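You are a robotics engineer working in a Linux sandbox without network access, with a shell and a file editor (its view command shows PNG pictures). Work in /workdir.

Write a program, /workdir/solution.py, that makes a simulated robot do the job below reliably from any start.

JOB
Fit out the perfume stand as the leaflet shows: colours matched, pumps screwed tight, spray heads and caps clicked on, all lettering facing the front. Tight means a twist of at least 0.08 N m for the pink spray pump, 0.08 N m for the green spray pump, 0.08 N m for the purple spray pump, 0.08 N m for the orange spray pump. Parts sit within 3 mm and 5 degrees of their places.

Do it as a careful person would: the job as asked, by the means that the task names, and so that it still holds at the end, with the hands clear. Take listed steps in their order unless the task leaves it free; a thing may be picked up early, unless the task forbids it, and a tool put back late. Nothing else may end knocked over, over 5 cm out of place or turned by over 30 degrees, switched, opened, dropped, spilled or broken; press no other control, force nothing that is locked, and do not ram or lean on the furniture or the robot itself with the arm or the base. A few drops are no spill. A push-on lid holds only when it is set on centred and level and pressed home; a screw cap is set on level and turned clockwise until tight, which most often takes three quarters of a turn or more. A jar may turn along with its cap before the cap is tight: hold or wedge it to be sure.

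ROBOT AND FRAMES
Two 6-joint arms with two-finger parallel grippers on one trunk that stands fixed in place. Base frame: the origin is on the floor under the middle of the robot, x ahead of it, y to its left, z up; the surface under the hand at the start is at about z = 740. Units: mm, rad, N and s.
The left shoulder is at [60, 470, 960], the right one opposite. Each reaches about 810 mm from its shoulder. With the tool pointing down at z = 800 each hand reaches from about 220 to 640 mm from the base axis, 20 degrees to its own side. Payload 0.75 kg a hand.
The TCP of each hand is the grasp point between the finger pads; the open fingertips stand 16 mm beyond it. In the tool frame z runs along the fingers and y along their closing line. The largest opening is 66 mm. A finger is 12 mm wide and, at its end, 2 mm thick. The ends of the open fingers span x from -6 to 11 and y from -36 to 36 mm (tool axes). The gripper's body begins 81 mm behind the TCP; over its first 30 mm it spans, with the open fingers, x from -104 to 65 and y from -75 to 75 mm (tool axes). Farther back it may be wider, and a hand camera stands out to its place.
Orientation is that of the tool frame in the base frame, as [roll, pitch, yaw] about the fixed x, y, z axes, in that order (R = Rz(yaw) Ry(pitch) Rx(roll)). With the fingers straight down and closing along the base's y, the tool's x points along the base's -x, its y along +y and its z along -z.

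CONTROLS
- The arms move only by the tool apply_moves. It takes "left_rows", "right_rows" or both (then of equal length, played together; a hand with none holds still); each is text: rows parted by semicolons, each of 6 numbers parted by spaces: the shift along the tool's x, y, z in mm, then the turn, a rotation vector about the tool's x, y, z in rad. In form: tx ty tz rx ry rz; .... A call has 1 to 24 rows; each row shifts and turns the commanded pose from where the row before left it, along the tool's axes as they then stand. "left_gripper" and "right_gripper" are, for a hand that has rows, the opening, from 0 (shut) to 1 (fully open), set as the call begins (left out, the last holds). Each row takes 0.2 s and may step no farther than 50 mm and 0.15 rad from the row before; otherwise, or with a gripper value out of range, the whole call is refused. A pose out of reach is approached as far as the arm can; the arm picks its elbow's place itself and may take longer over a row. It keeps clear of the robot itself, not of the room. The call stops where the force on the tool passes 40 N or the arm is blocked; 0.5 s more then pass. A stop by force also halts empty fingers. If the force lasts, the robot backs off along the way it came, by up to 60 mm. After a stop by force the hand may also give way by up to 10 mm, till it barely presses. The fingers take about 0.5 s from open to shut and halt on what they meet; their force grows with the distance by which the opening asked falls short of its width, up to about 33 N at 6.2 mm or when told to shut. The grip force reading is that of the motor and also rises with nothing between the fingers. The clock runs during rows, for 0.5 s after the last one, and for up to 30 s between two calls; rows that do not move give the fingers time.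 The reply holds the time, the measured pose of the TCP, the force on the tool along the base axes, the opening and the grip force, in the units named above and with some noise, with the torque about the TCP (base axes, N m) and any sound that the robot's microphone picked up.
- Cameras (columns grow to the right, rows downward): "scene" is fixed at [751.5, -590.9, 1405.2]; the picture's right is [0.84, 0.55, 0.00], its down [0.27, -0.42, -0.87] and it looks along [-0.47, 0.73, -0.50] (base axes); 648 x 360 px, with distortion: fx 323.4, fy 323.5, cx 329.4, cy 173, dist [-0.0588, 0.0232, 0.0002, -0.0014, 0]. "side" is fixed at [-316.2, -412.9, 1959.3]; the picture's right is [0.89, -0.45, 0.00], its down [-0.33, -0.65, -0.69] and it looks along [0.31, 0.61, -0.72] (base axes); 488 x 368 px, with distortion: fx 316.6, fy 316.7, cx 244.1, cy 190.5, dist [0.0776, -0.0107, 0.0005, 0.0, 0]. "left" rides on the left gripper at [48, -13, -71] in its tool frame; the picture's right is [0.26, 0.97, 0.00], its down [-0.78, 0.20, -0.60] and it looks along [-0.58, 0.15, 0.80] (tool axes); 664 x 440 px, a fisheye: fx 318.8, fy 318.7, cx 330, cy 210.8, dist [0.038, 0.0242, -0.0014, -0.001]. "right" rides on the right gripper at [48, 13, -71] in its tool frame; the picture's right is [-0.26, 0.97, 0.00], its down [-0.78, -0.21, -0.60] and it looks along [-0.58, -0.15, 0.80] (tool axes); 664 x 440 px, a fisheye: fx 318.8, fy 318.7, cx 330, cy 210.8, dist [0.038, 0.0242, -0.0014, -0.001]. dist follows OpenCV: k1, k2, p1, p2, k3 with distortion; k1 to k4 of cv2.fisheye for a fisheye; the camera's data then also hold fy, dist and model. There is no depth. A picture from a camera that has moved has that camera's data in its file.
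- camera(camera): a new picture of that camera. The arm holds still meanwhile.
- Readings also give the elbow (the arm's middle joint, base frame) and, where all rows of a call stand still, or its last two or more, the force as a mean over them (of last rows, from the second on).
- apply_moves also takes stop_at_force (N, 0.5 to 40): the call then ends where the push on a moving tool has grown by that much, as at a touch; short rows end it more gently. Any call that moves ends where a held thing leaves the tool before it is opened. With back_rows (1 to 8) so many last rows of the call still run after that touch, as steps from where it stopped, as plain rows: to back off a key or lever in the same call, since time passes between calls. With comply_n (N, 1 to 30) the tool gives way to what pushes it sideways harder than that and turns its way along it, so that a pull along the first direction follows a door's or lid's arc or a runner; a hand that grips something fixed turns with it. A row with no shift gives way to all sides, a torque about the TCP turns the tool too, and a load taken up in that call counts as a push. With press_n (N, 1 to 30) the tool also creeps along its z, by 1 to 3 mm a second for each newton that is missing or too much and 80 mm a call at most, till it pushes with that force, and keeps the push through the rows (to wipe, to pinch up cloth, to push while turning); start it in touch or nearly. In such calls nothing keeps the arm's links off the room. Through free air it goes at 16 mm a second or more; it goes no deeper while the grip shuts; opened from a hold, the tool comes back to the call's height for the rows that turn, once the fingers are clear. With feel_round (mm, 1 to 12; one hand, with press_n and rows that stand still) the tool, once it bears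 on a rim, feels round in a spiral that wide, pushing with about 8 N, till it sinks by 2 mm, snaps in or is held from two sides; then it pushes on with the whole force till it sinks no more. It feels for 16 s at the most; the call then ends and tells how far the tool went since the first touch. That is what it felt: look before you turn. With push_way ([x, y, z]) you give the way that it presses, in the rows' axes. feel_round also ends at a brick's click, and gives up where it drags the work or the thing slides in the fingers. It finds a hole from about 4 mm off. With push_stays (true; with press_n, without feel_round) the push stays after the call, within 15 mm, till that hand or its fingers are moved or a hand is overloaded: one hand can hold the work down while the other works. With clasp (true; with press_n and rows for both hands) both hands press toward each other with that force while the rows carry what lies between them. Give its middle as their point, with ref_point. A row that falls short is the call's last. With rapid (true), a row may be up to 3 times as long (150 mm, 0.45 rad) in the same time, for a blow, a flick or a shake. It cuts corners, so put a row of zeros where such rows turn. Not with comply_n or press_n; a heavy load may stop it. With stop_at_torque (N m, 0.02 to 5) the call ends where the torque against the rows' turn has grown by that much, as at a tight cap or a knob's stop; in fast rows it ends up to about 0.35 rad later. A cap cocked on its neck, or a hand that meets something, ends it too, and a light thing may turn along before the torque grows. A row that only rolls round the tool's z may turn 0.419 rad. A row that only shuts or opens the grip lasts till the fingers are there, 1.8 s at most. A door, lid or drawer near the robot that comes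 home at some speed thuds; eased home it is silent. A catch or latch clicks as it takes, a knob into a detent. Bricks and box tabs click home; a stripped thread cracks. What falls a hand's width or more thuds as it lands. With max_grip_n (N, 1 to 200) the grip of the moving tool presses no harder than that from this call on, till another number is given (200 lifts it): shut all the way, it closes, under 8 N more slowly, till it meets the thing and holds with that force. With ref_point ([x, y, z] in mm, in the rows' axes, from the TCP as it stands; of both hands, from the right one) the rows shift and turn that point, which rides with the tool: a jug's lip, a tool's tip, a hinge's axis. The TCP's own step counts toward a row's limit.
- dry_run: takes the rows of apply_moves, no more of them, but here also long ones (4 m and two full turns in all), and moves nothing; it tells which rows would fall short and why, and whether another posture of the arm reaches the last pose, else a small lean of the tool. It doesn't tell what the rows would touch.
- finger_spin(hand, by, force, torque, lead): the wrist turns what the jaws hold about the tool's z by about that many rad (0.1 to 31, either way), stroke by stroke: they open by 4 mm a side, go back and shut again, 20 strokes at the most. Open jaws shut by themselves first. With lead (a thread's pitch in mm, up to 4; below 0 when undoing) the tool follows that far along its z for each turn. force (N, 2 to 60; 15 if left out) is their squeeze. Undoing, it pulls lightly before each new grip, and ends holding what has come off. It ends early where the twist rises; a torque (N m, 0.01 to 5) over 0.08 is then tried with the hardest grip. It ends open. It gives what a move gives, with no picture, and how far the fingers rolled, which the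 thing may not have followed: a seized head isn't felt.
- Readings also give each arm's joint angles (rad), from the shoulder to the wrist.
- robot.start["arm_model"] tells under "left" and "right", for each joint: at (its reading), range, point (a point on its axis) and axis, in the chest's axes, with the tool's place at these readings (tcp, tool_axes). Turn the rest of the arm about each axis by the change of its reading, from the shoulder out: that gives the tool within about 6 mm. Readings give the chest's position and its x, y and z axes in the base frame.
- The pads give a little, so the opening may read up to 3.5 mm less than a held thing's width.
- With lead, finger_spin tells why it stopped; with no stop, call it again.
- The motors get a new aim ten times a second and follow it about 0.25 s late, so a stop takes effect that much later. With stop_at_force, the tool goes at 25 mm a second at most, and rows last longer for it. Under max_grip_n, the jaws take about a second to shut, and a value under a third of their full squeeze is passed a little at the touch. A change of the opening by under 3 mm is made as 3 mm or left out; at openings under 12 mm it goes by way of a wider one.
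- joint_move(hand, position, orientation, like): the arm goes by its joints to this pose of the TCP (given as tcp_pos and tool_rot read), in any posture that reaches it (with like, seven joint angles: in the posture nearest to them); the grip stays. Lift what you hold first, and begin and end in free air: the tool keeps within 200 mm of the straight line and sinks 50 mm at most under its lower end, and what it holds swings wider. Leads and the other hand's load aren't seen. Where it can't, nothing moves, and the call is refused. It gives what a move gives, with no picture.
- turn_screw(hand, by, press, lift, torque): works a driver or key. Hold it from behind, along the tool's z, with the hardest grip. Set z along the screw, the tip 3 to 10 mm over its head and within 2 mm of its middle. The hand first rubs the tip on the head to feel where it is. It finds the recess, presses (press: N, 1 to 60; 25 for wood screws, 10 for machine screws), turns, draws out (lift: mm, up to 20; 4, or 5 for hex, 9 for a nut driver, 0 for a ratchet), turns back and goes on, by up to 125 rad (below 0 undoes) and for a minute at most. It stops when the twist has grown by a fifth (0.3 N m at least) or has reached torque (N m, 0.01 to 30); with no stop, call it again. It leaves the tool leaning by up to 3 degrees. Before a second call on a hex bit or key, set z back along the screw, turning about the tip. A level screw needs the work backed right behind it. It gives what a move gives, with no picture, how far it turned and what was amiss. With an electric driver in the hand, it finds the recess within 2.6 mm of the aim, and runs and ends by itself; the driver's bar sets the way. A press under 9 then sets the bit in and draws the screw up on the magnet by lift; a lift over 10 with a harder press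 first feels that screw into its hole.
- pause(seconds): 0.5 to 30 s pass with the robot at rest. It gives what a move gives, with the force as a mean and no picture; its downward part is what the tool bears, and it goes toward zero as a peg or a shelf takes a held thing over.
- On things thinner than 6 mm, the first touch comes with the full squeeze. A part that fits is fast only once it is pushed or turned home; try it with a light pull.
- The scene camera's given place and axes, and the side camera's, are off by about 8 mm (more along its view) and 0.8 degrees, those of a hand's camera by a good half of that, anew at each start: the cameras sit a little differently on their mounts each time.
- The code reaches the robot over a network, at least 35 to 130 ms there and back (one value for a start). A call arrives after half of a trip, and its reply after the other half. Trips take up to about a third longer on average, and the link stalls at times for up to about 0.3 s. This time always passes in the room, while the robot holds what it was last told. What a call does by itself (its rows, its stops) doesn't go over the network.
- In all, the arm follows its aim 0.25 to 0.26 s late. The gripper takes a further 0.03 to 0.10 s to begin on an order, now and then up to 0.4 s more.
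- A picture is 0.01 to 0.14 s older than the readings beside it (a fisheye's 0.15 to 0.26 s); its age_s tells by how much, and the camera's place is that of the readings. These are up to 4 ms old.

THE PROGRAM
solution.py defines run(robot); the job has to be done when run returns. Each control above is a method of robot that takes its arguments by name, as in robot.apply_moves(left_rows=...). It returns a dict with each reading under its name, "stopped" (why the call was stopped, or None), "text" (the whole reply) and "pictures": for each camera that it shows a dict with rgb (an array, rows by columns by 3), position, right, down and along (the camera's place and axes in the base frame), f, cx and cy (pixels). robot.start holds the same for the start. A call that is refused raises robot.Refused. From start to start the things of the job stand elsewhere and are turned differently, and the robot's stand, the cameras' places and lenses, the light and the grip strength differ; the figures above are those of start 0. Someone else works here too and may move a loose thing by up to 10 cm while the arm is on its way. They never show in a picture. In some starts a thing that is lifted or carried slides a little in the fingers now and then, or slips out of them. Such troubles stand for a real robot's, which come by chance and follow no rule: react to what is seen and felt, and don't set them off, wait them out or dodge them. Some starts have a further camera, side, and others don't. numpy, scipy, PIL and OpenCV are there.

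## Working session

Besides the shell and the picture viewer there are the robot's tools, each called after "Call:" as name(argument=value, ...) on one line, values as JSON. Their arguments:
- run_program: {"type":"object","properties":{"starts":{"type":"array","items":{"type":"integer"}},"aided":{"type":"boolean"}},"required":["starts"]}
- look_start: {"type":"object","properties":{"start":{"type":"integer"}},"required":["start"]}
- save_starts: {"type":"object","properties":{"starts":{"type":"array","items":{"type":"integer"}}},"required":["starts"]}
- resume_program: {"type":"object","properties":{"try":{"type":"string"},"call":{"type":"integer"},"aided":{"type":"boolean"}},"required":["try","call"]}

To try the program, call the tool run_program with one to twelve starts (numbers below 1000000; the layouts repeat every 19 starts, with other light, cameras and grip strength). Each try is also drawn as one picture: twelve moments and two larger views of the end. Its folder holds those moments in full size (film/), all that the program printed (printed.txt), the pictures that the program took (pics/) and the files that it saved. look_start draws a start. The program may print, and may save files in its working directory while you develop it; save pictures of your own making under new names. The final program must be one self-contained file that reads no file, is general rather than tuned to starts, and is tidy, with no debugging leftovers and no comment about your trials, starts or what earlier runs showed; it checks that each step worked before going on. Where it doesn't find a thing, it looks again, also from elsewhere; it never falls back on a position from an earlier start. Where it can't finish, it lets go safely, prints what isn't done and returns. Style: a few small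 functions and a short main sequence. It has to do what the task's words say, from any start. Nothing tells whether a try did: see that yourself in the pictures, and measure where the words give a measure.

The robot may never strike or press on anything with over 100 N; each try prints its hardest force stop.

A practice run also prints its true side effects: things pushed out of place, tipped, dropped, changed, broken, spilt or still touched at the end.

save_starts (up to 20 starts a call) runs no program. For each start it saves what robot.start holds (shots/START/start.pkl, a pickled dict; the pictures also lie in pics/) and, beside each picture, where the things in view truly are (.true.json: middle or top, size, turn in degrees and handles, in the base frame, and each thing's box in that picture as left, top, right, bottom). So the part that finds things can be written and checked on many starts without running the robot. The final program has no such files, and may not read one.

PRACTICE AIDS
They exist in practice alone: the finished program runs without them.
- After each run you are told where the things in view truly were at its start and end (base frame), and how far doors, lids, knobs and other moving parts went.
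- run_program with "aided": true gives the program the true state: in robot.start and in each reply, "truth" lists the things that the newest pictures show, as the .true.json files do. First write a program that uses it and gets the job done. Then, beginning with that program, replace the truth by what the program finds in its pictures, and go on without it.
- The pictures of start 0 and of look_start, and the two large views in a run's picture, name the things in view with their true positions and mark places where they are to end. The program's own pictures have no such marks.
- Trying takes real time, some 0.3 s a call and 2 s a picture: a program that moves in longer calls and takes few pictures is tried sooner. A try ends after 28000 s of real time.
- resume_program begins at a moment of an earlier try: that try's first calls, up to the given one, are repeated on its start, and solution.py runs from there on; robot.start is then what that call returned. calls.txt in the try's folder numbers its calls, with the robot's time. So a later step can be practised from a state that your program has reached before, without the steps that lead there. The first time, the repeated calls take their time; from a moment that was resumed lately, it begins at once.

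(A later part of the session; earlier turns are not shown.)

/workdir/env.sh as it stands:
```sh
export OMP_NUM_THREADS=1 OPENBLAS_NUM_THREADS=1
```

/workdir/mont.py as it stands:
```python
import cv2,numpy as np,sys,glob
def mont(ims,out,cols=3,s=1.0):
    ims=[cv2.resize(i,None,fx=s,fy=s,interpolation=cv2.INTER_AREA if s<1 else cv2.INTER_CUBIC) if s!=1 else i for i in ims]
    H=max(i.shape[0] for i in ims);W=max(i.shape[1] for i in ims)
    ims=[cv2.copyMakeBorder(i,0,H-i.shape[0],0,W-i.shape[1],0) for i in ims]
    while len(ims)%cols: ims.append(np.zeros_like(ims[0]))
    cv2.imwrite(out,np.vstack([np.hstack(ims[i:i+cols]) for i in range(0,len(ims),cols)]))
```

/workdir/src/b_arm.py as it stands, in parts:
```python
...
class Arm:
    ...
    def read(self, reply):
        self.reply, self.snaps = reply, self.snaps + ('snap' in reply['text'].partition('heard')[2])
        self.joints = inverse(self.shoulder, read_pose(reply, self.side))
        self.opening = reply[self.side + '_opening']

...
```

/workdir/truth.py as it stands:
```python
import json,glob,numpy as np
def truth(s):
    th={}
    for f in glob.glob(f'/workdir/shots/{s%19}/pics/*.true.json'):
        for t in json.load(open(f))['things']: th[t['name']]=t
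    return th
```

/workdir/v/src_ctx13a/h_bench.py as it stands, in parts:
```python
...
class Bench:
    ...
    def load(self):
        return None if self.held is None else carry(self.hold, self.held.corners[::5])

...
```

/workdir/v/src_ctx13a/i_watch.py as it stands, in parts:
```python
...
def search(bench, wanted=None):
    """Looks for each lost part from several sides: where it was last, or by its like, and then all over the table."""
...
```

```bash
cd /workdir && cat stat3.py; cat exp/log.py; cat dev.py | head -80
```

```text
from dev import *
NAMES={'bottle':'%s perfume bottle','pump':'%s spray pump','head':'%s spray head','cap':'%s perfume cap'}
rows=[]
for f in sorted(sum((glob.glob('runs/%s_*/dev.pkl'%r) for r in sys.argv[1:]),[])):
    D=pickle.load(open(f,'rb'));arms={h:Arm(FakeRobot(D['start']),h) for h in ('left','right')}
    for a,e in zip(arms.values(),D['errors']): a.errors=e
    L=[x for x in D['log'] if x[0]!='DBG'];final=False
    for n,x in enumerate(L):
        if x[3][0]=='TRANSFER': final=x[3][5];name=x[3][1];k=0
        if x[3][0]=='TROUBLE': final=False
        if final and x[3][0]=='hold' and L[n+1][3][0]=='lead' and name.split()[1] in ROUND:
            i=x[2]-1;d=D['views'][i];col,kind=name.split();T=d['truth'];k+=1
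            tn,tb=NAMES[kind]%col,NAMES['bottle']%col
            if tn not in T or tb not in T or T[tn]==D['views'][i-1]['truth'].get(tn): continue
            tool=arms[d['side']].tool(d['joints']);c=carry(tool@d['hold'],(0,0,sum(HEIGHT[kind])/2));b=carry(d['poses'][col+' bottle'][0],(0,0,35))
            err=(c-b)-(np.array(T[tn]['centre'])-T[tb]['centre'])
            y=unit(tool[:3,1]*[1,1,0]);xx=np.cross(y,-Z);lean=np.degrees(np.arctan2(tool[:3,2]@xx,-tool[2,2]))
            rest=[]
            for z in L[n+1:]:
                if z[3][0] in('hold','TRANSFER','SCREW','TROUBLE','plan'): break
                rest.append(z)
            ok=z[3][0] not in ('hold','TROUBLE')
            rows.append((f[5:-8],name,kind,d['side'],k,lean,err@xx,err@y,err[2],ok,T[tn].get('tilt',0),np.degrees(np.arccos((tool@d['hold'])[2,2].clip(-1,1)))))
pickle.dump(rows,open('v/rows3.pkl','wb'))
print(T[tb])
for kind in ROUND:
    for lo,hi in ((-70,-45),(-45,-25),(-25,-8),(-8,8),(8,25),(25,45),(45,70)):
        r=[x for x in rows if x[2]==kind and lo<=x[5]<hi and x[4]==1 and '127' not in x[0]]
        if r: a=np.array([x[6:10] for x in r],float);print(kind,lo,hi,len(r),'mean',a.mean(0),'sd',a.std(0)[:3])
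for x in rows:
    if not x[9] and '127' not in x[0] and x[2]=='cap' and x[4]<3: print(x[0],x[1],x[3],x[4],np.array(x[5:9]),x[10],round(x[11],1))


import pickle, traceback, time, os
np.set_printoptions(precision=2, suppress=True, linewidth=250)
DBG = []
DEV = {'views': [], 'log': [], 'calls': 0, 'time': 0, 'truth': {}, 'path': '.'}
def note(*a):
    if DBG and a[0] not in ('glide', 'lead'):
        DEV['log'].append(('DBG', list(DBG))); DBG.clear()
    DEV['log'].append((DEV['calls'], DEV['time'], len(DEV['views']), a))
    fmt = lambda x: '%.2f' % x if isinstance(x, (float, np.floating)) else '(' + ' '.join(map(fmt, x)) + ')' if isinstance(x, (tuple, list)) else str(x)
    with open(DEV['path'] + '/trace.txt', 'a') as f: f.write('c%d t%.0f v%d ' % (DEV['calls'], DEV['time'], len(DEV['views'])) + ' '.join(map(fmt, a)) + '\n')
LIMIT = 1e9
class TimeUp(BaseException): pass
class Spy:
    def __init__(s, robot): s.robot, s.start, s.Refused = robot, robot.start, robot.Refused
    def apply_moves(s, **k):
        r = s.robot.apply_moves(**k); DEV['calls'] += 1; DEV['time'] = r['time']
        if r['time'] > LIMIT: raise TimeUp
        extra = [l for l in r['text'].split('\n') if l and not l.startswith(('time', 'left', 'right', 'chest'))]
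        if extra or r['stopped']: note('TEXT', r['stopped'], ' '.join(extra))
        DEV.setdefault('moves', []).append((DEV['calls'], k, {x: v for x, v in r.items() if x not in ('pictures', 'truth')}))
        return r
    def camera(s, **k):
        r = s.robot.camera(**k); DEV['calls'] += 1
        DEV['truth'] = {**DEV['truth'], **{t['name']: t for t in r.get('truth') or []}}
        return r
_view_init = View.__init__
def _init(self, arm, picture=None):
    picture = picture or arm.robot.camera(camera=arm.side)['pictures'][arm.side]
    _view_init(self, arm, picture)
    self.index = len(DEV['views']); b = DEV['bench']
    DEV['views'].append(dict(side=arm.side, joints=arm.joints, opening=arm.opening, errors=arm.errors.copy(), tag='survey' if b.floor > TABLE else 'work', time=DEV['time'],
        truth=DEV['truth'], stand=b.stand, hold=b.hold, held=b.held and b.held.name, poses={p.name: (p.pose, p.fitted) for p in b.parts.values()},
        picture={**picture, 'rgb': cv2.imencode('.webp', picture['rgb'], [cv2.IMWRITE_WEBP_QUALITY, 97])[1]}))
View.__init__ = _init
_bench_init = Bench.__init__
def _binit(self, robot):
    _bench_init(self, robot); DEV['bench'] = self
Bench.__init__ = _binit
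def dump(robot):
    b = DEV['bench']
    D = {k: v for k, v in DEV.items() if k != 'bench'}
    D.update(start=dict(robot.start), errors=[a.errors for a in b.arms], white=[a.white for a in b.arms], fixtures=b.fixtures, bare=b.bare, holes=b.holes, holder=b.holder)
    D['log'] = [x if x[0] == 'DBG' else (*x[:3], tuple(str(y) if isinstance(y, Exception) else y for y in x[3])) for x in D['log']]
    pickle.dump(D, open(DEV['path'] + '/dev.pkl', 'wb'))
_survey = survey
def survey(bench):
    _survey(bench); DEV['stand'] = bench.stand; note('SURVEYED', len(bench.bare), 'cpu', time.process_time())
_run = run
def run(robot):
    try: _run(Spy(robot))
    except TimeUp: note('TIME UP')
    except Exception: note('CRASH', traceback.format_exc()); raise
    finally:
        note('END', 'cpu', time.process_time(), [p.name for p in DEV['bench'].parts.values() if not p.done()]); dump(robot)
import pickle,glob,json,os,sys,time
from mont import mont
from truth import truth
import traceback
DBG=[]
def note(*a): pass
exec(''.join(open(f).read() for f in sorted(glob.glob('/workdir/src/*.py'))))
np.set_printoptions(precision=2, suppress=True, linewidth=200)
class FakeRobot:
    def __init__(s,start): s.start=start
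def startof(s): return pickle.load(open(f'/workdir/shots/{s}/start.pkl','rb'))
def draw(view,edges=(),s=1,gamma=1,mask=False):
    im=(255*(view.image[...,::-1]/255).clip(0,1)**gamma).astype('u1')
    im=cv2.resize(im,None,fx=s,fy=s,interpolation=cv2.INTER_CUBIC)
    if mask:
        c,_=cv2.findContours(cv2.resize(view.free,None,fx=s,fy=s).astype('u1'),cv2.RETR_LIST,cv2.CHAIN_APPROX_NONE);cv2.drawContours(im,c,-1,(255,255,0),1)
    for e in edges:
        if e.view is not view: continue
        for u,hit,fr in zip(e.found-e.offsets[:,None]*e.normals,e.hits(),e.free):
            cv2.circle(im,tuple(np.round((u+.5)*s-.5).astype(int)),1,(0,255,0) if hit else (0,0,255) if fr else (255,0,0),-1)
    return im
def load(run,errors=True):
    D=pickle.load(open(glob.glob(f'/workdir/runs/{run}/dev.pkl')[0],'rb'))
    arms={h:Arm(FakeRobot(D['start']),h) for h in ('left','right')};views=[]
    if errors and 'errors' in D:
        for a,e in zip(arms.values(),D['errors']): a.errors=e
    for i,v in enumerate(D['views']):
        a=arms[v['side']];a.joints,a.opening=v['joints'],v['opening']
        w=View(a,{**v['picture'],'rgb':cv2.imdecode(v['picture']['rgb'],1)});w.tag=v['tag'];w.index=i;w.truth=v['truth'];views.append(w)
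    return D,arms,views
def crop(v,p,mm=55,size=300,im=None,s=1):
    u=v.project(np.array(p,float));r=mm*320/norm(np.array(p)-v.eye[:3,3])
    up=v.project(np.array(p,float)+Z)-u;a=np.arctan2(up[0],-up[1]);k=size/2/r/s;u=(u+.5)*s-.5
    R=k*np.array([[np.cos(a),np.sin(a)],[-np.sin(a),np.cos(a)]])
    return cv2.warpAffine(v.image[...,::-1].clip(0,255).astype('u1') if im is None else im,np.c_[R,size/2-R@u],(size,size),flags=cv2.INTER_CUBIC)
HEIGHT={'bottle':(0,70),'pump':(-48,27),'head':(0,14),'cap':(0,39),'plate':(0,22)}
def true_pose(t):
    k=t['name'].split()[-1];lo,hi=HEIGHT[k]
    return frame(rad(t['yaw'])*Z,t['centre'])@shift(z=-(lo+hi)/2)
def prep(run):
    D,arms,views=load(run)
    for a in arms.values(): a.white=white_of([v for v in views if v.arm is a and v.tag=='survey'],D['stand'])
    return D,arms,views
def bench_at(D,i):
    b=Bench(FakeRobot(D['start']));d=D['views'][i]
    for a,e,w in zip(b.arms,D['errors'],D['white']): a.errors,a.white=e,w
    for p in b.parts.values(): p.pose,p.fitted=d['poses'][p.name]
    b.stand,b.fixtures,b.bare,b.holes,b.holder,b.floor=d['stand'],D['fixtures'],D['bare'],D['holes'],D['holder'],TABLE
    return b
```

```bash
cd /workdir && . ./env.sh && timeout 200 python stat3.py 024 | cut -c1-200; python - <<'E'
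import pickle, numpy as np
np.set_printoptions(precision=2, suppress=True, linewidth=200)
for x in pickle.load(open('/workdir/v/rows3.pkl','rb')):
    if x[2]=='head' and (not x[9] or '158' in x[0]): print(x[0],x[1],x[3],x[4],np.array(x[5:9]),x[9],x[10],round(x[11],1))
E
timeout 100 python show.py 024_start158:pink_head:35:103,104,105,106,108,109 
```

```text
{'name': 'orange perfume bottle', 'centre': [261.0, -61.0, 785.0], 'size': [32.0, 32.0, 70.0], 'yaw': 158.0, 'tilt': 0, 'foot_top_z': [750.0, 820.0]}
pump -70 -45 3 mean [ 0.79  0.21 -0.03  0.  ] sd [0.42 0.79 0.27]
pump -45 -25 13 mean [-0.13 -0.02 -0.05  0.92] sd [0.81 0.53 0.43]
pump -25 -8 12 mean [-0.3  -0.33 -0.69  0.92] sd [0.56 0.5  0.71]
pump -8 8 19 mean [-0.34 -0.62 -1.69  0.95] sd [0.5  0.47 0.68]
pump 45 70 1 mean [ 0.02  0.28 -0.46  1.  ] sd [0. 0. 0.]
head -25 -8 10 mean [ 0.58  0.04 -0.21  1.  ] sd [0.66 0.45 0.93]
head -8 8 21 mean [ 0.71 -0.26 -1.39  0.86] sd [0.92 0.56 1.17]
head 25 45 7 mean [ 0.69 -0.09  0.23  0.86] sd [0.67 0.6  1.17]
head 45 70 1 mean [-0.32  0.09  0.86  1.  ] sd [0. 0. 0.]
cap -70 -45 1 mean [2.31 0.1  0.08 1.  ] sd [0. 0. 0.]
cap -45 -25 7 mean [1.33 0.03 0.2  0.57] sd [0.37 0.56 0.61]
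cap -25 -8 7 mean [ 0.51 -0.47 -0.41  0.86] sd [0.36 0.45 0.48]
cap -8 8 16 mean [ 0.53 -0.2  -1.23  0.88] sd [0.48 0.6  0.69]
cap 25 45 2 mean [-0.16  0.37  0.9   1.  ] sd [0.05 0.13 0.79]
cap 45 70 4 mean [ 2.74 -0.19 14.72  0.5 ] sd [ 6.06  0.76 25.15]
024_start152 green cap right 1 [-19.39   0.02  -0.36  -0.89] 1 0.5
024_start153 purple cap right 1 [-39.98   1.46  -0.66   0.98] 0 0.2
024_start153 purple cap right 2 [-39.66   1.31  -0.69   0.43] 1 0.1
024_start154 green cap right 1 [-29.52   1.08  -0.74   0.76] 1 0.4
024_start160 pink cap left 1 [-1.31  0.46  0.44 -2.41] 1 0.4
024_start160 pink cap left 2 [-1.01 -0.08  0.55 -1.71] 0 0.6
024_start160 pink cap left 1 [53.2  13.21 -1.09 58.27] 17 0.6
024_start161 purple cap right 1 [-28.85   1.77   0.47  -0.41] 1 0.2
024_start168 purple cap right 1 [60.49 -0.15 -0.78 -0.33] 1 0.2
024_start168 purple cap right 2 [63.79 -1.16 -0.48  0.72] 2 0.1
024_start170 purple cap right 1 [-2.14  0.6  -0.09 -0.51] 1 0.3
024_start157 pink head right 1 [26.98  1.91 -0.16 -0.48] False 13 0.1
024_start158 pink head right 1 [ 5.18  0.42  0.66 -0.98] False 0 0.1
024_start158 pink head right 2 [ 4.02 -0.61  0.01 -4.17] False 51 0.6
024_start158 pink head right 3 [ 3.06 -1.34 -0.13 -4.05] False 55 0.3
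024_start158 green head right 1 [ 0.71  0.25 -1.35 -1.43] True 1 0.4
024_start158 purple head right 1 [-0.09 -0.5  -0.03 -1.29] True 0 0.1
024_start158 pink head left 1 [-5.21  3.98 -0.44 -5.79] False 146 0.3
024_start158 pink head left 1 [-4.9  -0.36 -0.9   0.13] False 179 0.5
024_start158 pink head left 2 [-9.24  0.29  0.08 -0.03] False 175 0.2
024_start158 pink head left 3 [-9.65 -0.9  -0.56 -4.75] False 179 0.3
024_start158 pink head left 1 [60.56 -0.32  0.09  0.86] True 1 0.5
```

```bash
cd /workdir && . ./env.sh && cat > stat5.py <<'E'
import glob,re,sys,collections
out=collections.defaultdict(list)
for f in sorted(sum((glob.glob('runs/%s_*/trace.txt'%r) for r in sys.argv[1:]),[])):
    name=None;seq=[];snaps={}
    L=open(f).read().split('\n')
    heard=False
    def flush(end):
        global seq
        if seq and name.split()[1] in('head','cap'): out[name.split()[1]].append((f[5:-10],name,lean,seq,end))
        seq=[]
    for l in L:
        w=l.split()
        if len(w)<4: continue
        if w[3]=='TRANSFER': flush('');name=w[4]+' '+w[5];lean=round(float(re.search(r'lean \[\s*\S+\s+([\d.]+)',l).group(1)))
        if w[3]=='TEXT' and 'snap' in l: seq.append('SNAP')
        if w[3]=='push' and int(w[4])>3: seq.append('%s:%s(%s)'%(w[4],w[5],w[8].strip(')')))
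        if w[3] in('hold','TROUBLE','SCREW'): flush(w[3])
    flush('')
for k,v in out.items():
    print(k,len(v),'first-push snaps',sum(x[3][0]=='SNAP' for x in v))
    for x in v:
        if x[3][0]!='SNAP' and (len(x[3])>1): print('  ',*x)
E
python stat5.py 020 022 023 024
```

```text
head 215 first-push snaps 141
   022_start100 pink head 40 ['9:7.45(19.10)', '14:-4.56(19.10)', '19:-4.32(24.40)'] hold
   022_start100 pink head 40 ['9:2.63(14.10)', '14:1.85(16.60)', '19:-0.22(21.70)'] hold
   023_start124 orange head 0 ['9:3.71(19.30)', '14:1.80(24.30)', '19:-4.60(22.80)'] hold
   023_start124 orange head 0 ['9:-3.72(11.00)', '14:-4.10(20.20)', '19:-4.09(24.20)'] hold
   023_start124 orange head 0 ['9:-4.70(10.80)', '14:-5.27(19.60)', '19:-5.26(22.50)'] hold
   023_start124 orange head 0 ['9:-4.57(8.80)', '14:-4.95(18.90)', '19:-5.06(24.60)'] hold
   023_start124 orange head 0 ['9:-4.17(10.50)', '14:-4.75(20.00)', '19:-4.82(26.90)'] TROUBLE
   023_start127 green head 20 ['9:-1.70(14.90)', '14:-1.93(19.50)', '19:-2.11(22.20)'] hold
   023_start127 green head 20 ['9:4.95(20.80)', '14:4.86(23.40)', '19:4.86(28.30)'] hold
   023_start127 green head 20 ['9:-1.46(11.80)', '14:-1.86(17.60)', '19:-1.96(23.60)'] hold
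   023_start127 green head 20 ['9:-1.33(13.00)', '14:-2.02(17.70)', '19:-2.91(22.00)'] hold
   023_start127 green head 20 ['9:-1.31(14.10)', '14:-1.81(18.20)', '19:-1.90(24.30)'] TROUBLE
   023_start127 green head 0 ['9:-7.59(12.20)', '14:-7.79(22.00)', '19:-7.80(24.90)'] hold
   023_start127 green head 0 ['9:-11.43(5.00)', '14:-15.54(14.10)', '19:-20.42(17.30)'] hold
   023_start127 green head 0 ['9:-12.40(4.10)', '14:-22.88(11.50)', '19:-25.10(23.70)'] hold
   023_start127 green head 0 ['9:-12.01(3.50)', '14:-21.19(12.30)', '19:-24.50(22.40)'] hold
   023_start127 green head 0 ['9:-14.90(2.50)', '14:-23.58(11.00)', '19:-24.79(24.90)'] TROUBLE
   023_start127 purple head 20 ['9:-16.16(5.70)', '14:-16.93(19.60)', '19:-17.09(18.60)'] hold
   023_start127 purple head 20 ['9:-16.13(4.80)', '14:-17.14(15.20)', '19:-17.37(21.60)'] hold
   023_start127 purple head 20 ['9:-14.78(4.10)', '14:-15.57(15.70)', '19:-15.76(18.30)'] hold
   023_start127 purple head 20 ['9:-18.38(3.70)', '14:-19.49(16.00)', '19:-20.83(20.30)'] hold
   023_start127 purple head 20 ['9:-17.60(3.10)', '14:-18.12(14.30)', '19:-18.31(20.50)'] TROUBLE
   023_start127 purple head 5 ['9:-13.38(5.40)', '14:-21.18(15.90)', '19:-21.46(28.00)'] hold
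   023_start127 purple head 5 ['9:-14.74(5.90)', '14:-20.14(15.80)', '19:-20.63(24.60)'] hold
   023_start127 purple head 5 ['9:-14.31(5.50)', '14:-20.30(11.80)', '19:-20.52(27.30)'] hold
   023_start127 purple head 5 ['9:-12.56(6.80)', '14:-15.55(16.70)', '19:-19.56(20.20)'] hold
   023_start127 purple head 5 ['9:-14.07(3.20)', '14:-20.27(13.40)', '19:-20.76(21.30)'] TROUBLE
   023_start127 orange head 5 ['9:-15.40(4.90)', '14:-41.18(2.70)', '19:-71.22(2.90)'] hold
   023_start127 orange head 5 ['9:-16.05(4.70)', '14:-40.43(2.30)', '19:-70.16(3.40)'] hold
   023_start127 orange head 5 ['9:-15.24(4.00)', '14:-40.03(1.40)', '19:-68.50(3.40)'] hold
   023_start127 orange head 5 ['9:-16.29(3.30)', '14:-41.47(3.10)', '19:-70.75(3.10)'] hold
   023_start127 orange head 5 ['9:-12.70(2.60)', '14:-34.42(3.70)', '19:-62.58(2.30)'] TROUBLE
   023_start127 orange head 10 ['9:-15.26(3.60)', '14:-38.33(3.60)', '19:-66.65(3.20)'] hold
   023_start127 orange head 10 ['9:-15.07(3.00)', '14:-38.83(2.30)', '19:-67.84(3.50)'] hold
   023_start127 orange head 10 ['9:-15.62(3.60)', '14:-40.76(2.80)', '19:-69.92(2.40)'] hold
   023_start127 orange head 10 ['9:-16.45(3.10)', '14:-39.28(3.90)', '19:-67.91(3.50)'] hold
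   023_start127 orange head 10 ['9:-14.28(2.70)', '14:-37.96(2.90)', '19:-66.03(2.90)'] TROUBLE
   023_start127 green head 0 ['9:-13.95(3.20)', '14:-22.73(11.40)', '19:-23.81(24.90)'] hold
   023_start127 green head 0 ['9:-11.75(4.20)', '14:-21.14(9.60)', '19:-23.55(21.70)'] hold
   023_start127 green head 0 ['9:-12.26(3.90)', '14:-17.55(14.40)', '19:-21.95(18.80)'] hold
   023_start127 green head 0 ['9:-12.40(4.20)', '14:-17.10(13.90)', '19:-20.81(17.90)'] hold
   023_start127 green head 0 ['9:-10.91(4.10)', '14:-20.58(10.10)', '19:-22.90(23.50)'] TROUBLE
   023_start127 green head 5 ['9:-13.49(2.80)', '14:-17.19(13.20)', '19:-20.49(17.40)'] hold
   023_start127 green head 5 ['9:-13.57(3.80)', '14:-21.04(12.90)', '19:-22.03(26.60)'] hold
   023_start127 green head 5 ['9:-12.61(3.60)', '14:-21.76(10.90)', '19:-22.16(27.50)'] hold
   023_start127 green head 5 ['9:-12.53(4.20)', '14:-16.63(15.00)', '19:-19.05(20.00)'] hold
   023_start127 green head 5 ['9:-12.94(3.00)', '14:-20.14(12.40)', '19:-21.85(24.80)'] TROUBLE
   023_start127 purple head 0 ['9:-15.55(1.80)', '14:-20.48(17.00)', '19:-22.09(26.10)'] hold
   023_start127 purple head 0 ['9:-12.17(4.30)', '14:-20.66(11.90)', '19:-21.36(25.00)'] hold
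   023_start127 purple head 0 ['9:-8.92(2.80)', '14:-19.10(9.60)', '19:-21.90(21.10)'] hold
   023_start127 purple head 0 ['9:-14.15(2.10)', '14:-21.63(14.90)', '19:-21.82(25.60)'] hold
   023_start127 purple head 0 ['9:-14.83(3.40)', '14:-20.80(14.30)', '19:-21.00(24.40)'] TROUBLE
   023_start127 purple head 5 ['9:-13.37(3.10)', '14:-20.45(15.30)', '19:-20.74(24.40)'] hold
   023_start127 purple head 5 ['9:-13.43(5.20)', '14:-18.74(14.30)', '19:-20.65(24.40)'] hold
   023_start127 purple head 5 ['9:-13.13(3.10)', '14:-20.53(16.50)', '19:-20.71(25.40)'] hold
   023_start127 purple head 5 ['9:-12.47(4.90)', '14:-16.48(14.30)', '19:-19.77(19.10)'] hold
   023_start127 purple head 5 ['9:-11.97(2.00)', '14:-19.26(16.00)', '19:-19.55(24.00)'] TROUBLE
   023_start130 green head 0 ['9:2.26(14.70)', '14:1.79(21.10)', 'SNAP', '19:-5.78(19.20)'] 
   023_start144 purple head 40 ['9:5.38(17.80)', '14:-11.64(18.10)', '19:-24.94(21.50)'] hold
   023_start144 purple head 40 ['9:-0.87(15.60)', '14:-3.84(17.90)', '19:-3.79(24.60)'] TROUBLE
   023_start144 purple head 60 ['9:7.95(16.80)', '14:7.59(23.30)', '19:7.53(27.00)'] hold
   023_start144 purple head 60 ['9:7.84(18.90)', '14:7.69(22.30)', '19:7.41(27.60)'] hold
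   023_start144 purple head 60 ['9:7.79(15.80)', '14:7.74(20.40)', '19:8.01(25.90)'] hold
   023_start144 purple head 60 ['9:8.29(19.20)', '14:8.34(21.00)', '19:8.69(26.70)'] hold
   023_start144 purple head 60 ['9:7.82(19.00)', '14:8.21(22.30)', '19:7.95(26.30)'] TROUBLE
   024_start158 pink head 5 ['9:3.76(17.50)', '13:-2.84(19.10)'] hold
   024_start158 pink head 5 ['9:3.43(15.10)', '13:-2.94(16.40)'] TROUBLE
   024_start158 pink head 5 ['9:1.52(16.10)', '13:1.44(18.40)'] hold
   024_start158 pink head 5 ['9:2.77(19.80)', '13:1.97(20.40)'] hold
   024_start158 pink head 5 ['9:2.14(16.50)', '13:1.98(17.70)'] hold
   024_start165 pink head 0 ['9:0.53(12.80)', 'SNAP', '13:-2.67(17.00)'] 
cap 143 first-push snaps 130
   022_start104 pink cap 0 ['9:-3.98(10.00)', 'SNAP', '14:-8.55(17.20)'] 
   022_start113 orange cap 50 ['9:1.06(10.70)', 'SNAP', '14:-0.32(13.70)'] 
   022_start97 pink cap 15 ['9:-1.37(12.50)', 'SNAP'] TROUBLE
   022_start99 orange cap 0 ['9:-0.19(13.10)', 'SNAP', '14:-6.19(14.00)'] 
   023_start130 purple cap 50 ['9:4.14(21.90)', '14:2.70(30.50)', 'SNAP', '19:1.82(33.80)'] 
   024_start152 green cap 20 ['9:-2.06(11.60)', 'SNAP'] hold
   024_start160 pink cap 0 ['9:-1.79(12.20)', 'SNAP'] hold
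   024_start168 purple cap 50 ['9:1.48(13.60)', 'SNAP', '13:-0.49(19.10)'] 
```

View /workdir/v/show.png

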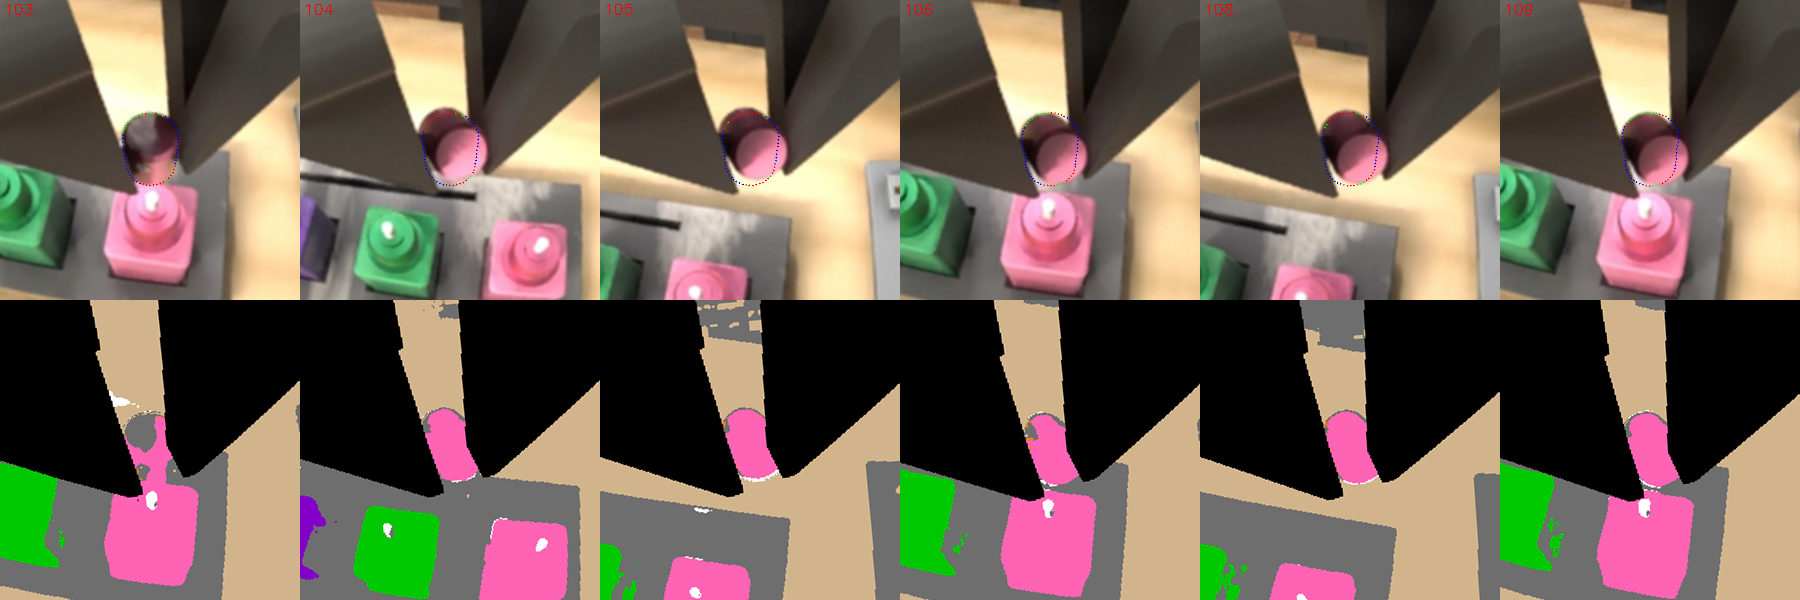

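```bash
cd /workdir && cat src/e_parts.py src/f_find.py
```

```text
# ---------------------------------------------------------------- the parts and how they look

COLOURS = ('pink', 'green', 'purple', 'orange')
STEPS = ('bottle', 'pump', 'head', 'cap', 'plate')
ROUND = STEPS[1:4]
POCKET = {colour: shift(*middle - 20 * Z) for colour, middle in zip(COLOURS, POCKETS)}
RING = np.column_stack([f(np.arange(32) * np.pi / 16) for f in (np.cos, np.sin, np.zeros_like)])


def drum(radius, low, high, bevel=0.0):
    return np.vstack([r * RING + z * Z for r, z in ((radius - bevel, low), (radius, low + bevel),
                                                    (radius, high - bevel), (radius - bevel, high))])


def block(x, y, low, high, bevel=0.0):
    half, signs = np.array([x, y, (high - low) / 2]), np.array(list(itertools.product((-1, 1), repeat=3)))
    return np.vstack([signs * (half - bevel * (1 - axis)) for axis in np.eye(3)]) + (low + high) / 2 * Z


# Convex pieces of each kind of part, and whether they are painted. The front is towards -y.
PIECES = {
    'bottle': [(block(15.9, 15.9, 0, 58.2, 1.3), True), (drum(7.5, 58.2, 70, 0.8), False)],
    'pump': [(drum(12.3, 0, 2), True), (drum(9.6, 2, 14.8, 0.7), True), (drum(5, 14.8, 17.8), True),
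             (drum(1.9, 17.8, 27, 0.3), False), (drum(3.2, -11, 0), False), (drum(1.5, -48, -11), False)],
    'head': [(drum(6.2, 0, 14.2, 0.5), True)],
    'cap': [(drum(13.1, 0, 39.4, 1.0), True)],
    'plate': [(block(60, 1.5, 0, 22), True)],
}


def outlines(view, pose, pieces, spacing=3.0):
    """Points and tangents on each piece's outline that no other piece hides, and the outlines in pixels."""
    eye = carry(inv(pose), view.eye[:3, 3])
    chains, polygons = [], []
    for corners, _ in pieces:
        ahead = unit(corners.mean(0) - eye)
        across = unit(np.cross(ahead, (0.6, 0.7, 0.1)))
        flat = (corners - eye) @ np.array([across, np.cross(ahead, across)]).T / ((corners - eye) @ ahead)[:, None]
        hull = cv2.convexHull((flat * 320).astype(np.float32), clockwise=True, returnPoints=False)[:, 0]
        loop = np.r_[hull, hull[0]]
        length = np.r_[0, np.cumsum(norm(np.diff(flat[loop], axis=0), axis=1))] * 320
        at = np.linspace(0, length[-1], int(length[-1] / spacing) + 6, endpoint=False)
        side = np.searchsorted(length, at, 'right') - 1
        edges = corners[loop[side + 1]] - corners[loop[side]]
        points = corners[loop[side]] + edges * ((at - length[side]) / np.diff(length)[side])[:, None]
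        chains.append((points, unit(edges)))
        polygons.append(view.project(carry(pose, points)).astype(np.float32))
    seen = []
    for i, (points, tangents) in enumerate(chains):
        keep = np.ones(len(points), bool)
        for j, (corners, painted) in enumerate(pieces):
            low, high = corners[:, 2].min(), corners[:, 2].max()
            behind = (eye[2] > high) if pieces[i][0][:, 2].mean() > high else (eye[2] < low)
            if j != i and not (behind and painted != pieces[i][1]):
                keep &= np.array([cv2.pointPolygonTest(polygons[j], tuple(map(float, p)), True) < -1.5 for p in polygons[i]])
        seen.append((points[keep], tangents[keep]))
    return seen, polygons


# Name, range of hue, least saturation and least brightness. Later lines overrule earlier ones.
TINTS = (('glare', 0, 360, -1, 240), ('glare', 170, 350, 0.09, 200), ('wood', 24, 60, 0.13, 0), ('gold', 35, 56, 0.43, 0),
         ('pink', 315, 365, 0.24, 0), ('green', 85, 170, 0.24, 0), ('purple', 245, 298, 0.24, 0),
         ('orange', 5, 23, 0.42, 0), ('orange', 5, 31, 0.62, 0), ('orange', 5, 35, 0.43, 215))
PALE_TINTS = (('wood', 45, 90, 0.06, 0), ('green', 125, 185, 0.12, 0), ('purple', 260, 297, 0.12, 0), ('pink', 297, 355, 0.08, 0))
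LABEL = {name: i for i, name in enumerate([*COLOURS, 'gold', 'wood', 'grey', 'glare', 'hidden'])}


def sorted_by_tint(colours, white, tints, otherwise):
    hue, saturation, value = np.moveaxis(cv2.cvtColor((colours / white).astype(np.float32), cv2.COLOR_RGB2HSV), -1, 0)
    labels, brightness = np.full(hue.shape, LABEL[otherwise], np.uint8), colours.max(-1)
    saturation[saturation * value < 7] = 0
    for name, low, high, least, dimmest in tints:
        labels[((hue - low) % 360 < high - low) & (saturation > least) & (brightness > dimmest)] = LABEL[name]
    return labels


def labels_of(colours, white):
    """Sorts pixels by hue and saturation. Overexposed ones have lost the camera's colour cast."""
    labels = sorted_by_tint(colours, white, TINTS, 'grey')
    return np.where(labels == LABEL['glare'], sorted_by_tint(colours, 1, PALE_TINTS, 'glare'), labels)


def white_of(views, stand):
    """The colour that the grey top of the stand has in these pictures."""
    grid = carry(stand, level_grid(np.arange(-115, 115, 3), np.r_[-38, -35, -22, -18, -14, -10, 34, 38], 0))
    colours = np.vstack([image[free] for image, free in (view.from_above(grid) for view in views)])
    return np.median(colours / colours.mean(1, keepdims=True), 0)


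def paint_edge(view, colour, painted):
    def strength(profile):
        labels = labels_of(profile, view.arm.white)
        own, other = labels == LABEL[colour], (labels < LABEL['wood']) & (labels != LABEL[colour])
        inside, outside = own[:, :-8] | own[:, 2:-6], own[:, 8:]
        shining = (labels[:, :-8] == LABEL['glare']) & (labels[:, 8:] != LABEL['glare'])
        gate = np.select([outside, inside, shining], [0.1, 1, 0.7], 0.3) if painted else np.where(own[:, :-8], 0.1, 0.6)
        return np.minimum(any_edge(profile), 0.25 + 0.2 * any_edge(profile)) * gate * ~other[:, :-8]
    return strength


def part_edges(views, colour, *models):
    return lambda pose, reach: [Edges(view, pose, points, tangents, paint_edge(view, colour, painted), reach)
                                for view in views for pieces in models
                                for (points, tangents), (_, painted) in zip(outlines(view, pose, pieces)[0], pieces)
                                if len(points)]


def patch(xs, zs, y):
    return np.array([(x, y, z) for x in xs for z in zs])


def disc(radius):
    return np.vstack([RING[::4] * 0.2, RING[::2] * 0.5, RING[1::2] * 0.75, RING]) * radius


# What tells apart the poses of a part that have the same outline: the step from one such pose to the next and
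# their number; then the place, facing and size of the mark (a label, an opening or lettering), and its contrast.
Mark = collections.namedtuple('Mark', 'step count points facing size contrast')
MARKS = {'bottle': Mark(frame(np.pi / 2 * Z), 4, patch(np.linspace(-9, 9, 6), [23, 26, 29, 41, 45, 49], -15.9), -Y, 20, 0),
         'pump': Mark(np.eye(4), 1, disc(9), -Z, 0, 1),
         'head': Mark(frame(np.pi * X, 14.2 * Z), 2, disc(4), -Z, 8, 0.1),
         'cap': Mark(frame(np.pi * X, 39.4 * Z), 2, disc(10), -Z, 20, 0.14),
         'plate': Mark(frame(np.pi * Z), 2, patch(np.linspace(-45, 45, 46), [11.5, 13, 14.5], -1.5), -Y, 8, 0.1)}


class Part:
    """A loose part. Its pose is None until it has been seen."""

    def __init__(self, kind, colour):
        self.kind, self.colour, self.name = kind, colour, '%s %s' % (colour, kind)
        self.pieces, self.mark, self.pose, self.fitted = PIECES[kind], MARKS[kind], None, False
        self.corners = np.vstack([corners for corners, _ in self.pieces])
        self.top = [(block(60, 1.5, 9, 22), True)] if kind == 'plate' else self.pieces[:4]
        self.body = np.vstack([corners for corners, painted in self.top if painted])
        self.evidence, self.inspected, self.last, self.handle = np.zeros(self.mark.count), False, None, None
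        self.searches, self.mishaps, self.moves, self.turned, self.tight = 0, 0, 0, 0.0, False

    def done(self):
        return self.fitted and (self.tight or self.kind != 'pump')

    def solids(self):
        return [] if self.pose is None else [carry(self.pose, corners) for corners, _ in self.pieces]

    def middle(self):
        return carry(self.pose, self.body.mean(0))

    def alike(self):
        return [self.pose @ np.linalg.matrix_power(self.mark.step, k) for k in range(self.mark.count)]


# ---------------------------------------------------------------- finding parts

WORKSPACE = np.array([(170, -560, TABLE + 2), (760, 600, TABLE + 84)])
TRAY_TOP, RACK_TOP, VOXEL = 748.0, 801.0, 4.0


def votes(views, points):
    """For each label and point, in how many pictures the point falls on that label."""
    counts = np.zeros((len(LABEL), len(points)), np.float32)
    for view in views:
        counts[view.labels_at(view.project(points)), np.arange(len(points))] += 1
    return counts


def nearest_views(views, point, count=10):
    """The closest of the pictures that show a point."""
    seeing = [view for view in views if view.labels_at(view.project(point)) != LABEL['hidden']]
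    return sorted(seeing, key=lambda view: norm(view.eye[:3, 3] - point))[:count]


def outside(solids, points):
    """How far points lie outside the nearest of some convex solids."""
    faces = [ConvexHull(corners).equations for corners in solids]
    return np.min([(points @ face[:, :3].T + face[:, 3]).max(1) for face in faces], 0, initial=99)


def voxels(low, high, step):
    return np.stack(np.meshgrid(*[np.arange(a, b, step) for a, b in zip(low, high)]), -1).reshape(-1, 3)


def trust_for(colour):
    """How much each label says about a colour. Glare and other colours may merely hide it."""
    return np.array([{colour: 1, 'wood': 1, 'grey': 1, 'hidden': 0}.get(name, 0.4) for name in LABEL])


def coloured(counts, colour):
    return counts[LABEL[colour]] > 0.45 * trust_for(colour) @ counts + 0.6


def clumps(points, radius, count):
    """The middles of the largest heaps of points, seen from above."""
    middles = []
    while len(points) > 2 and len(middles) < count:
        tree = cKDTree(points[:, :2])
        near, far = (tree.query_ball_point(points[:, :2], r, return_length=True) for r in (radius, 2 * radius))
        densest = points[np.argmax(near - 0.3 * far)]
        heap = norm(points[:, :2] - densest[:2], axis=1) < 1.3 * radius
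        middles.append(points[heap].mean(0))
        points = points[norm(points[:, :2] - middles[-1][:2], axis=1) > 1.5 * radius]
    return middles


def postures(kind):
    """The ways in which a part may stand or lie, with the heights of its origin, leaving out those that look alike."""
    standing = {'bottle': range(0, 90, 15), 'plate': range(0, 180, 3)}.get(kind, [0])
    lying = {'pump': range(0, 360, 20), 'plate': []}.get(kind, range(0, 180, 15))
    floors = np.array([TABLE, TRAY_TOP, STAND_TOP])
    tipped = frame(rad(99 if kind == 'pump' else 90) * X)
    radius = -carry(tipped, PIECES[kind][0][0])[:, 2].min()
    return ([(frame(rad(yaw) * Z), [RACK_TOP] if kind == 'pump' else floors) for yaw in standing]
            + [(frame(rad(yaw) * Z) @ tipped, floors + radius) for yaw in lying])


def likeness(views, part, pose, body, moves=np.zeros((1, 3))):
    """For each move of a pose: how much more of the part's colour lies just inside its outline than just outside."""
    total, weight = np.zeros(len(moves)), np.zeros(len(moves))
    colour = np.array([{part.colour: 1, 'glare': 0.4}.get(name, 0) for name in LABEL])
    trust = trust_for(part.colour)
    body, middle = carry(pose, body), carry(pose, body.mean(0))
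    for view in views:
        hull = cv2.convexHull(view.project(body).astype(np.float32))[:, 0]
        loop = np.vstack([hull, hull[:1]])
        length = np.r_[0, np.cumsum(norm(np.diff(loop, axis=0), axis=1))]
        rim = np.column_stack([np.interp(np.arange(36) * length[-1] / 36, length, side) for side in loop.T])
        out = unit(np.roll(rim, -1, 0) - np.roll(rim, 1, 0))[:, ::-1] * [1, -1]
        rim = rim + (view.project(middle + moves) - view.project(middle))[:, None]
        for gap in np.array([1, 1.5]) + np.array([0.1, 0.3]) * cv2.contourArea(hull) / length[-1]:
            inner, outer = view.labels_at(rim - gap * out), view.labels_at(rim + gap * out)
            seen = trust[inner] * (outer != LABEL['hidden'])
            total, weight = total + (seen * (colour[inner] - colour[outer])).sum(1), weight + seen.sum(1)
    return total / (weight + 20)


def guesses(views, part, points):
    """For each heap of coloured points, the pose in which a part looks most like it. The best comes first."""
    found, size = [], np.ptp(part.body, axis=0).max()
    span = np.linspace(-1, 1, 9) * min(4 + size / 5, 16)
    for middle in clumps(points, size / 2, 10):
        near, tries = nearest_views(views, middle, 8), []
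        for turn, heights in postures(part.kind):
            pose = shift(*(middle - carry(turn, part.body.mean(0)))[:2], heights[0]) @ turn
            moves = np.array(list(itertools.product(span, span, np.subtract(heights, heights[0]))))
            scores = likeness(near, part, pose, part.body, moves)
            tries.append((scores.max(), shift(*moves[scores.argmax()]) @ pose))
        found.append(max(tries, key=lambda guess: guess[0]))
    return [pose for _, pose in sorted(found, key=lambda guess: -guess[0])]


def top_faces(part, pose):
    """A bottle's upper face. It keeps its colour in pictures in which the sides mirror the table."""
    heights = part.body @ pose[2, :3].round()
    return [part.body[heights > heights.max() - 2]] if part.kind == 'bottle' else []


def resemblance(views, part, pose):
    """Above 1 where the pictures clearly show a part at a pose."""
    least = 0.27 if part.kind == 'plate' else 0.42
    return max(likeness(views, part, pose, body)[0] for body in [part.body] + top_faces(part, pose)) / least


def slid_lengthwise(views, pose):
    """Moves the name plate to where the yellow of its upper edge ends. Its outline hardly tells that."""
    slides, steps = np.arange(-16, 16.1, 0.5), 0
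    for view, end in itertools.product(views, (1, -1)):
        image, free = view.from_above(carry(pose, np.add.outer(slides, (59 * end, 61 * end))[..., None] * X + 22 * Z))
        steps += free.all(1) * np.maximum((image[:, 0] - image[:, 1]) @ [1, 1, -2], 0)
    return pose @ shift(slides[np.argmax(steps - 0.01 * abs(slides))])


def refine(views, part, pose, reaches=(10, 7, 5, 3, 2, 2)):
    """Fits a part's outline to the pictures. Gives the pose and the number of points that then lie on edges."""
    tilt, pieces = (0.002, part.top) if abs(pose[2, 2]) > 0.99 else (0.08 if part.kind == 'pump' else 0.01, part.pieces)
    models = [pieces] + [[(face, True), pieces[1]] for face in top_faces(part, pose)]
    pose, edges, _ = fit(part_edges(views, part.colour, *models), pose, [tilt, tilt, 0.12, 4, 4, 1.5], reaches,
                         shift(*carry(pose, part.body.mean(0))))
    return slid_lengthwise(views, pose) if part.kind == 'plate' else pose, sum(marks.hits().sum() for marks in edges)


def reversals(part, pose):
    """The poses of a lying part that only its unpainted pieces tell apart."""
    turns = {'bottle': 2, 'pump': 18}.get(part.kind, 1) if pose[2, 2] < 0.5 else 1
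    middle = shift(*carry(pose, part.body.mean(0)))
    return [middle @ frame(2 * np.pi * i / turns * Z) @ inv(middle) @ pose for i in range(turns)]


def recognise(views, part, points):
    """Gives a part the pose at which the pictures show it, or None."""
    part.pose = None
    for guess in guesses(views, part, points)[:2]:
        near = nearest_views(views, carry(guess, part.body.mean(0)), 8)
        pose = max((refine(near[:5], part, pose, (8, 5, 3)) for pose in reversals(part, guess)), key=lambda found: found[1])[0]
        pose = refine(near, part, pose)[0]
        DBG.append((part.name, round(resemblance(near, part, pose), 2), len(near)))
        if resemblance(near, part, pose) > 1:
            part.pose, part.searches = pose, 0
            part.evidence = expectation(part)
            return


def mark_shows(view, part, pose):
    """From -1 to 1: how surely a picture shows a part's mark where this pose has it."""
    points = carry(pose, part.mark.points)
    towards = view.eye[:3, 3] - points.mean(0)
    facing = unit(towards) @ pose[:3, :3] @ part.mark.facing
    pixels = view.project(points)
    labels = view.labels_at(pixels)
    if facing < 0.2 or (labels == LABEL['hidden']).mean() > 0.1:
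        return 0
    weight, own = min(facing * part.mark.size * 27 / norm(towards), 1) ** 2, labels == LABEL[part.colour]
    if part.kind == 'bottle':
        label = part.mark.points[:, 2] > 35
        return weight * own[~label].mean() ** 2 * (1 - 2 * own[label].mean())
    light = np.log(sample(view.image, pixels[None])[0].mean(1) + 10)
    plane = np.c_[part.mark.points, np.ones(len(points))]
    mottling = np.std(light - plane @ np.linalg.lstsq(plane, light, rcond=None)[0])
    DBG.append((part.name, round(facing, 2), round(weight, 2), round(own.mean(), 2), round(mottling, 3)))
    return weight * (own.mean() > 0.35) * np.clip(2 * mottling / part.mark.contrast - 2, -1, 1)


def in_front(view, part, solids):
    """Those solids that may hide a part in a picture."""
    return [solid for solid in solids if norm(solid.mean(0) - view.eye[:3, 3]) < norm(part.middle() - view.eye[:3, 3])]


def turn_right_way(views, part, others):
    """Adds what the pictures tell about a part's mark, and takes the likeliest look-alike pose. Tells if that is another."""
    for view in views:
        clear = view.past(in_front(view, part, others))
        part.evidence += [mark_shows(clear, part, pose) for pose in part.alike()]
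    best = np.argmax(part.evidence + 0.01 * (np.arange(part.mark.count) == 0))
    part.pose, part.evidence = part.alike()[best], np.roll(part.evidence, -best)
    return best > 0


def expectation(part):
    """Before a mark is seen: standing parts are likely upright, and a plate likely faces the robot."""
    return np.array([-pose[:3, :3] @ part.mark.facing @ {'plate': X, 'bottle': 0 * X}.get(part.kind, Z) for pose in part.alike()]) / 2


def find_parts(views, parts, known, low=WORKSPACE[0], high=WORKSPACE[1]):
    """Looks for parts, the largest first. Known are the solids that they cannot be in, by colour."""
    points = voxels(np.maximum(low, WORKSPACE[0]), np.minimum(high, WORKSPACE[1]), VOXEL)
    counts = votes(views, points)
    for colour in {part.colour for part in parts}:
        left, taken = points[coloured(counts, colour)], list(known.get(colour, []))
        left = left[outside(known[None], left) > 3]
        for part in sorted((part for part in parts if part.colour == colour), key=lambda part: -ConvexHull(part.body).volume):
            clear = [view.past(taken) for view in views]
            left = left[coloured(votes(clear, left), colour)]
            recognise(clear, part, left)
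            taken += part.solids()


def find_leaflet(views):
    """The leaflet as a flight of solids. Its dark print lies on a plane that leans away from the robot."""
    points = voxels((380, -520, TABLE + 30), (900, 620, TABLE + 290), 6.0)
    seen, dark = np.zeros((2, len(points)))
    for view in views:
        light, pixels = view.image.mean(2), view.project(points)
        ink = light < 0.7 * cv2.morphologyEx(light, cv2.MORPH_CLOSE, np.ones((25, 25)))
        column, row = np.clip(pixels + 0.5, 0, np.subtract(light.shape[::-1], 1)).astype(int).T
        seen, dark = seen + view.free[row, column], dark + view.free[row, column] * ink[row, column]
    points = points[(dark > 0.7 * seen + 1) & (points[:, 2] > TABLE + 85)]
    planes = [frame(rad(yaw) * Z, TABLE * Z) @ frame(rad(20) * Y) for yaw in range(-30, 31)]
    depths = [np.sort(carry(inv(plane), points)[:, 0]) for plane in planes]
    crowds = np.array([np.searchsorted(d, d + 8) - np.searchsorted(d, d - 8) for d in depths])
    if not crowds.size or crowds.max() < 30:
        return []
    i, j = np.unravel_index(crowds.argmax(), crowds.shape)
    local = carry(inv(planes[i]), points)
    print_on = np.sort(local[abs(local[:, 0] - depths[i][j]) < 8, 1])
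    first = np.argmax(np.searchsorted(print_on, print_on + 410) - np.arange(len(print_on)))
    side = print_on[(print_on >= print_on[first]) & (print_on < print_on[first] + 410)]
    foot = frame(yaw_of(planes[i]) * Z) @ shift(depths[i][j] / np.cos(rad(20)), (side[0] + side[-1]) / 2)
    DBG.append((crowds.max(), len(points), side[-1] - side[0]))
    half = 235 - (side[-1] - side[0] - 380) / 2
    return [carry(foot, block(70 - 0.18 * z, half, TABLE, TABLE + z + 15) + (64 + 0.18 * z) * X) for z in range(0, 300, 15)]


def bare_table(views):
    """Spots with room round them where the pictures show the bare table."""
    grid = level_grid(np.arange(200, 700, 5.0), np.arange(-450, 551, 5.0), TABLE)
    seen, bare = np.zeros((2, *grid.shape[:2]))
    for view in views:
        labels, light = view.labels_at(view.project(grid)), view.from_above(grid)[0].mean(2)
        bare += np.isin(labels, [LABEL['wood'], LABEL['glare']]) & (light > 0.6 * np.percentile(view.image.mean(2), 85))
        seen += labels != LABEL['hidden']
    spare = 5 * cv2.distanceTransform(np.pad(bare > 0.5 * seen + 0.5, 1).astype(np.uint8), cv2.DIST_L2, 5)[1:-1, 1:-1]
    spots = []
    for point in sorted(grid[spare > 28], key=lambda point: abs(point[1])):
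        if all(norm(point - other) > 35 + abs(point[1]) / 5 for other in spots):
            spots.append(point)
    return spots
```

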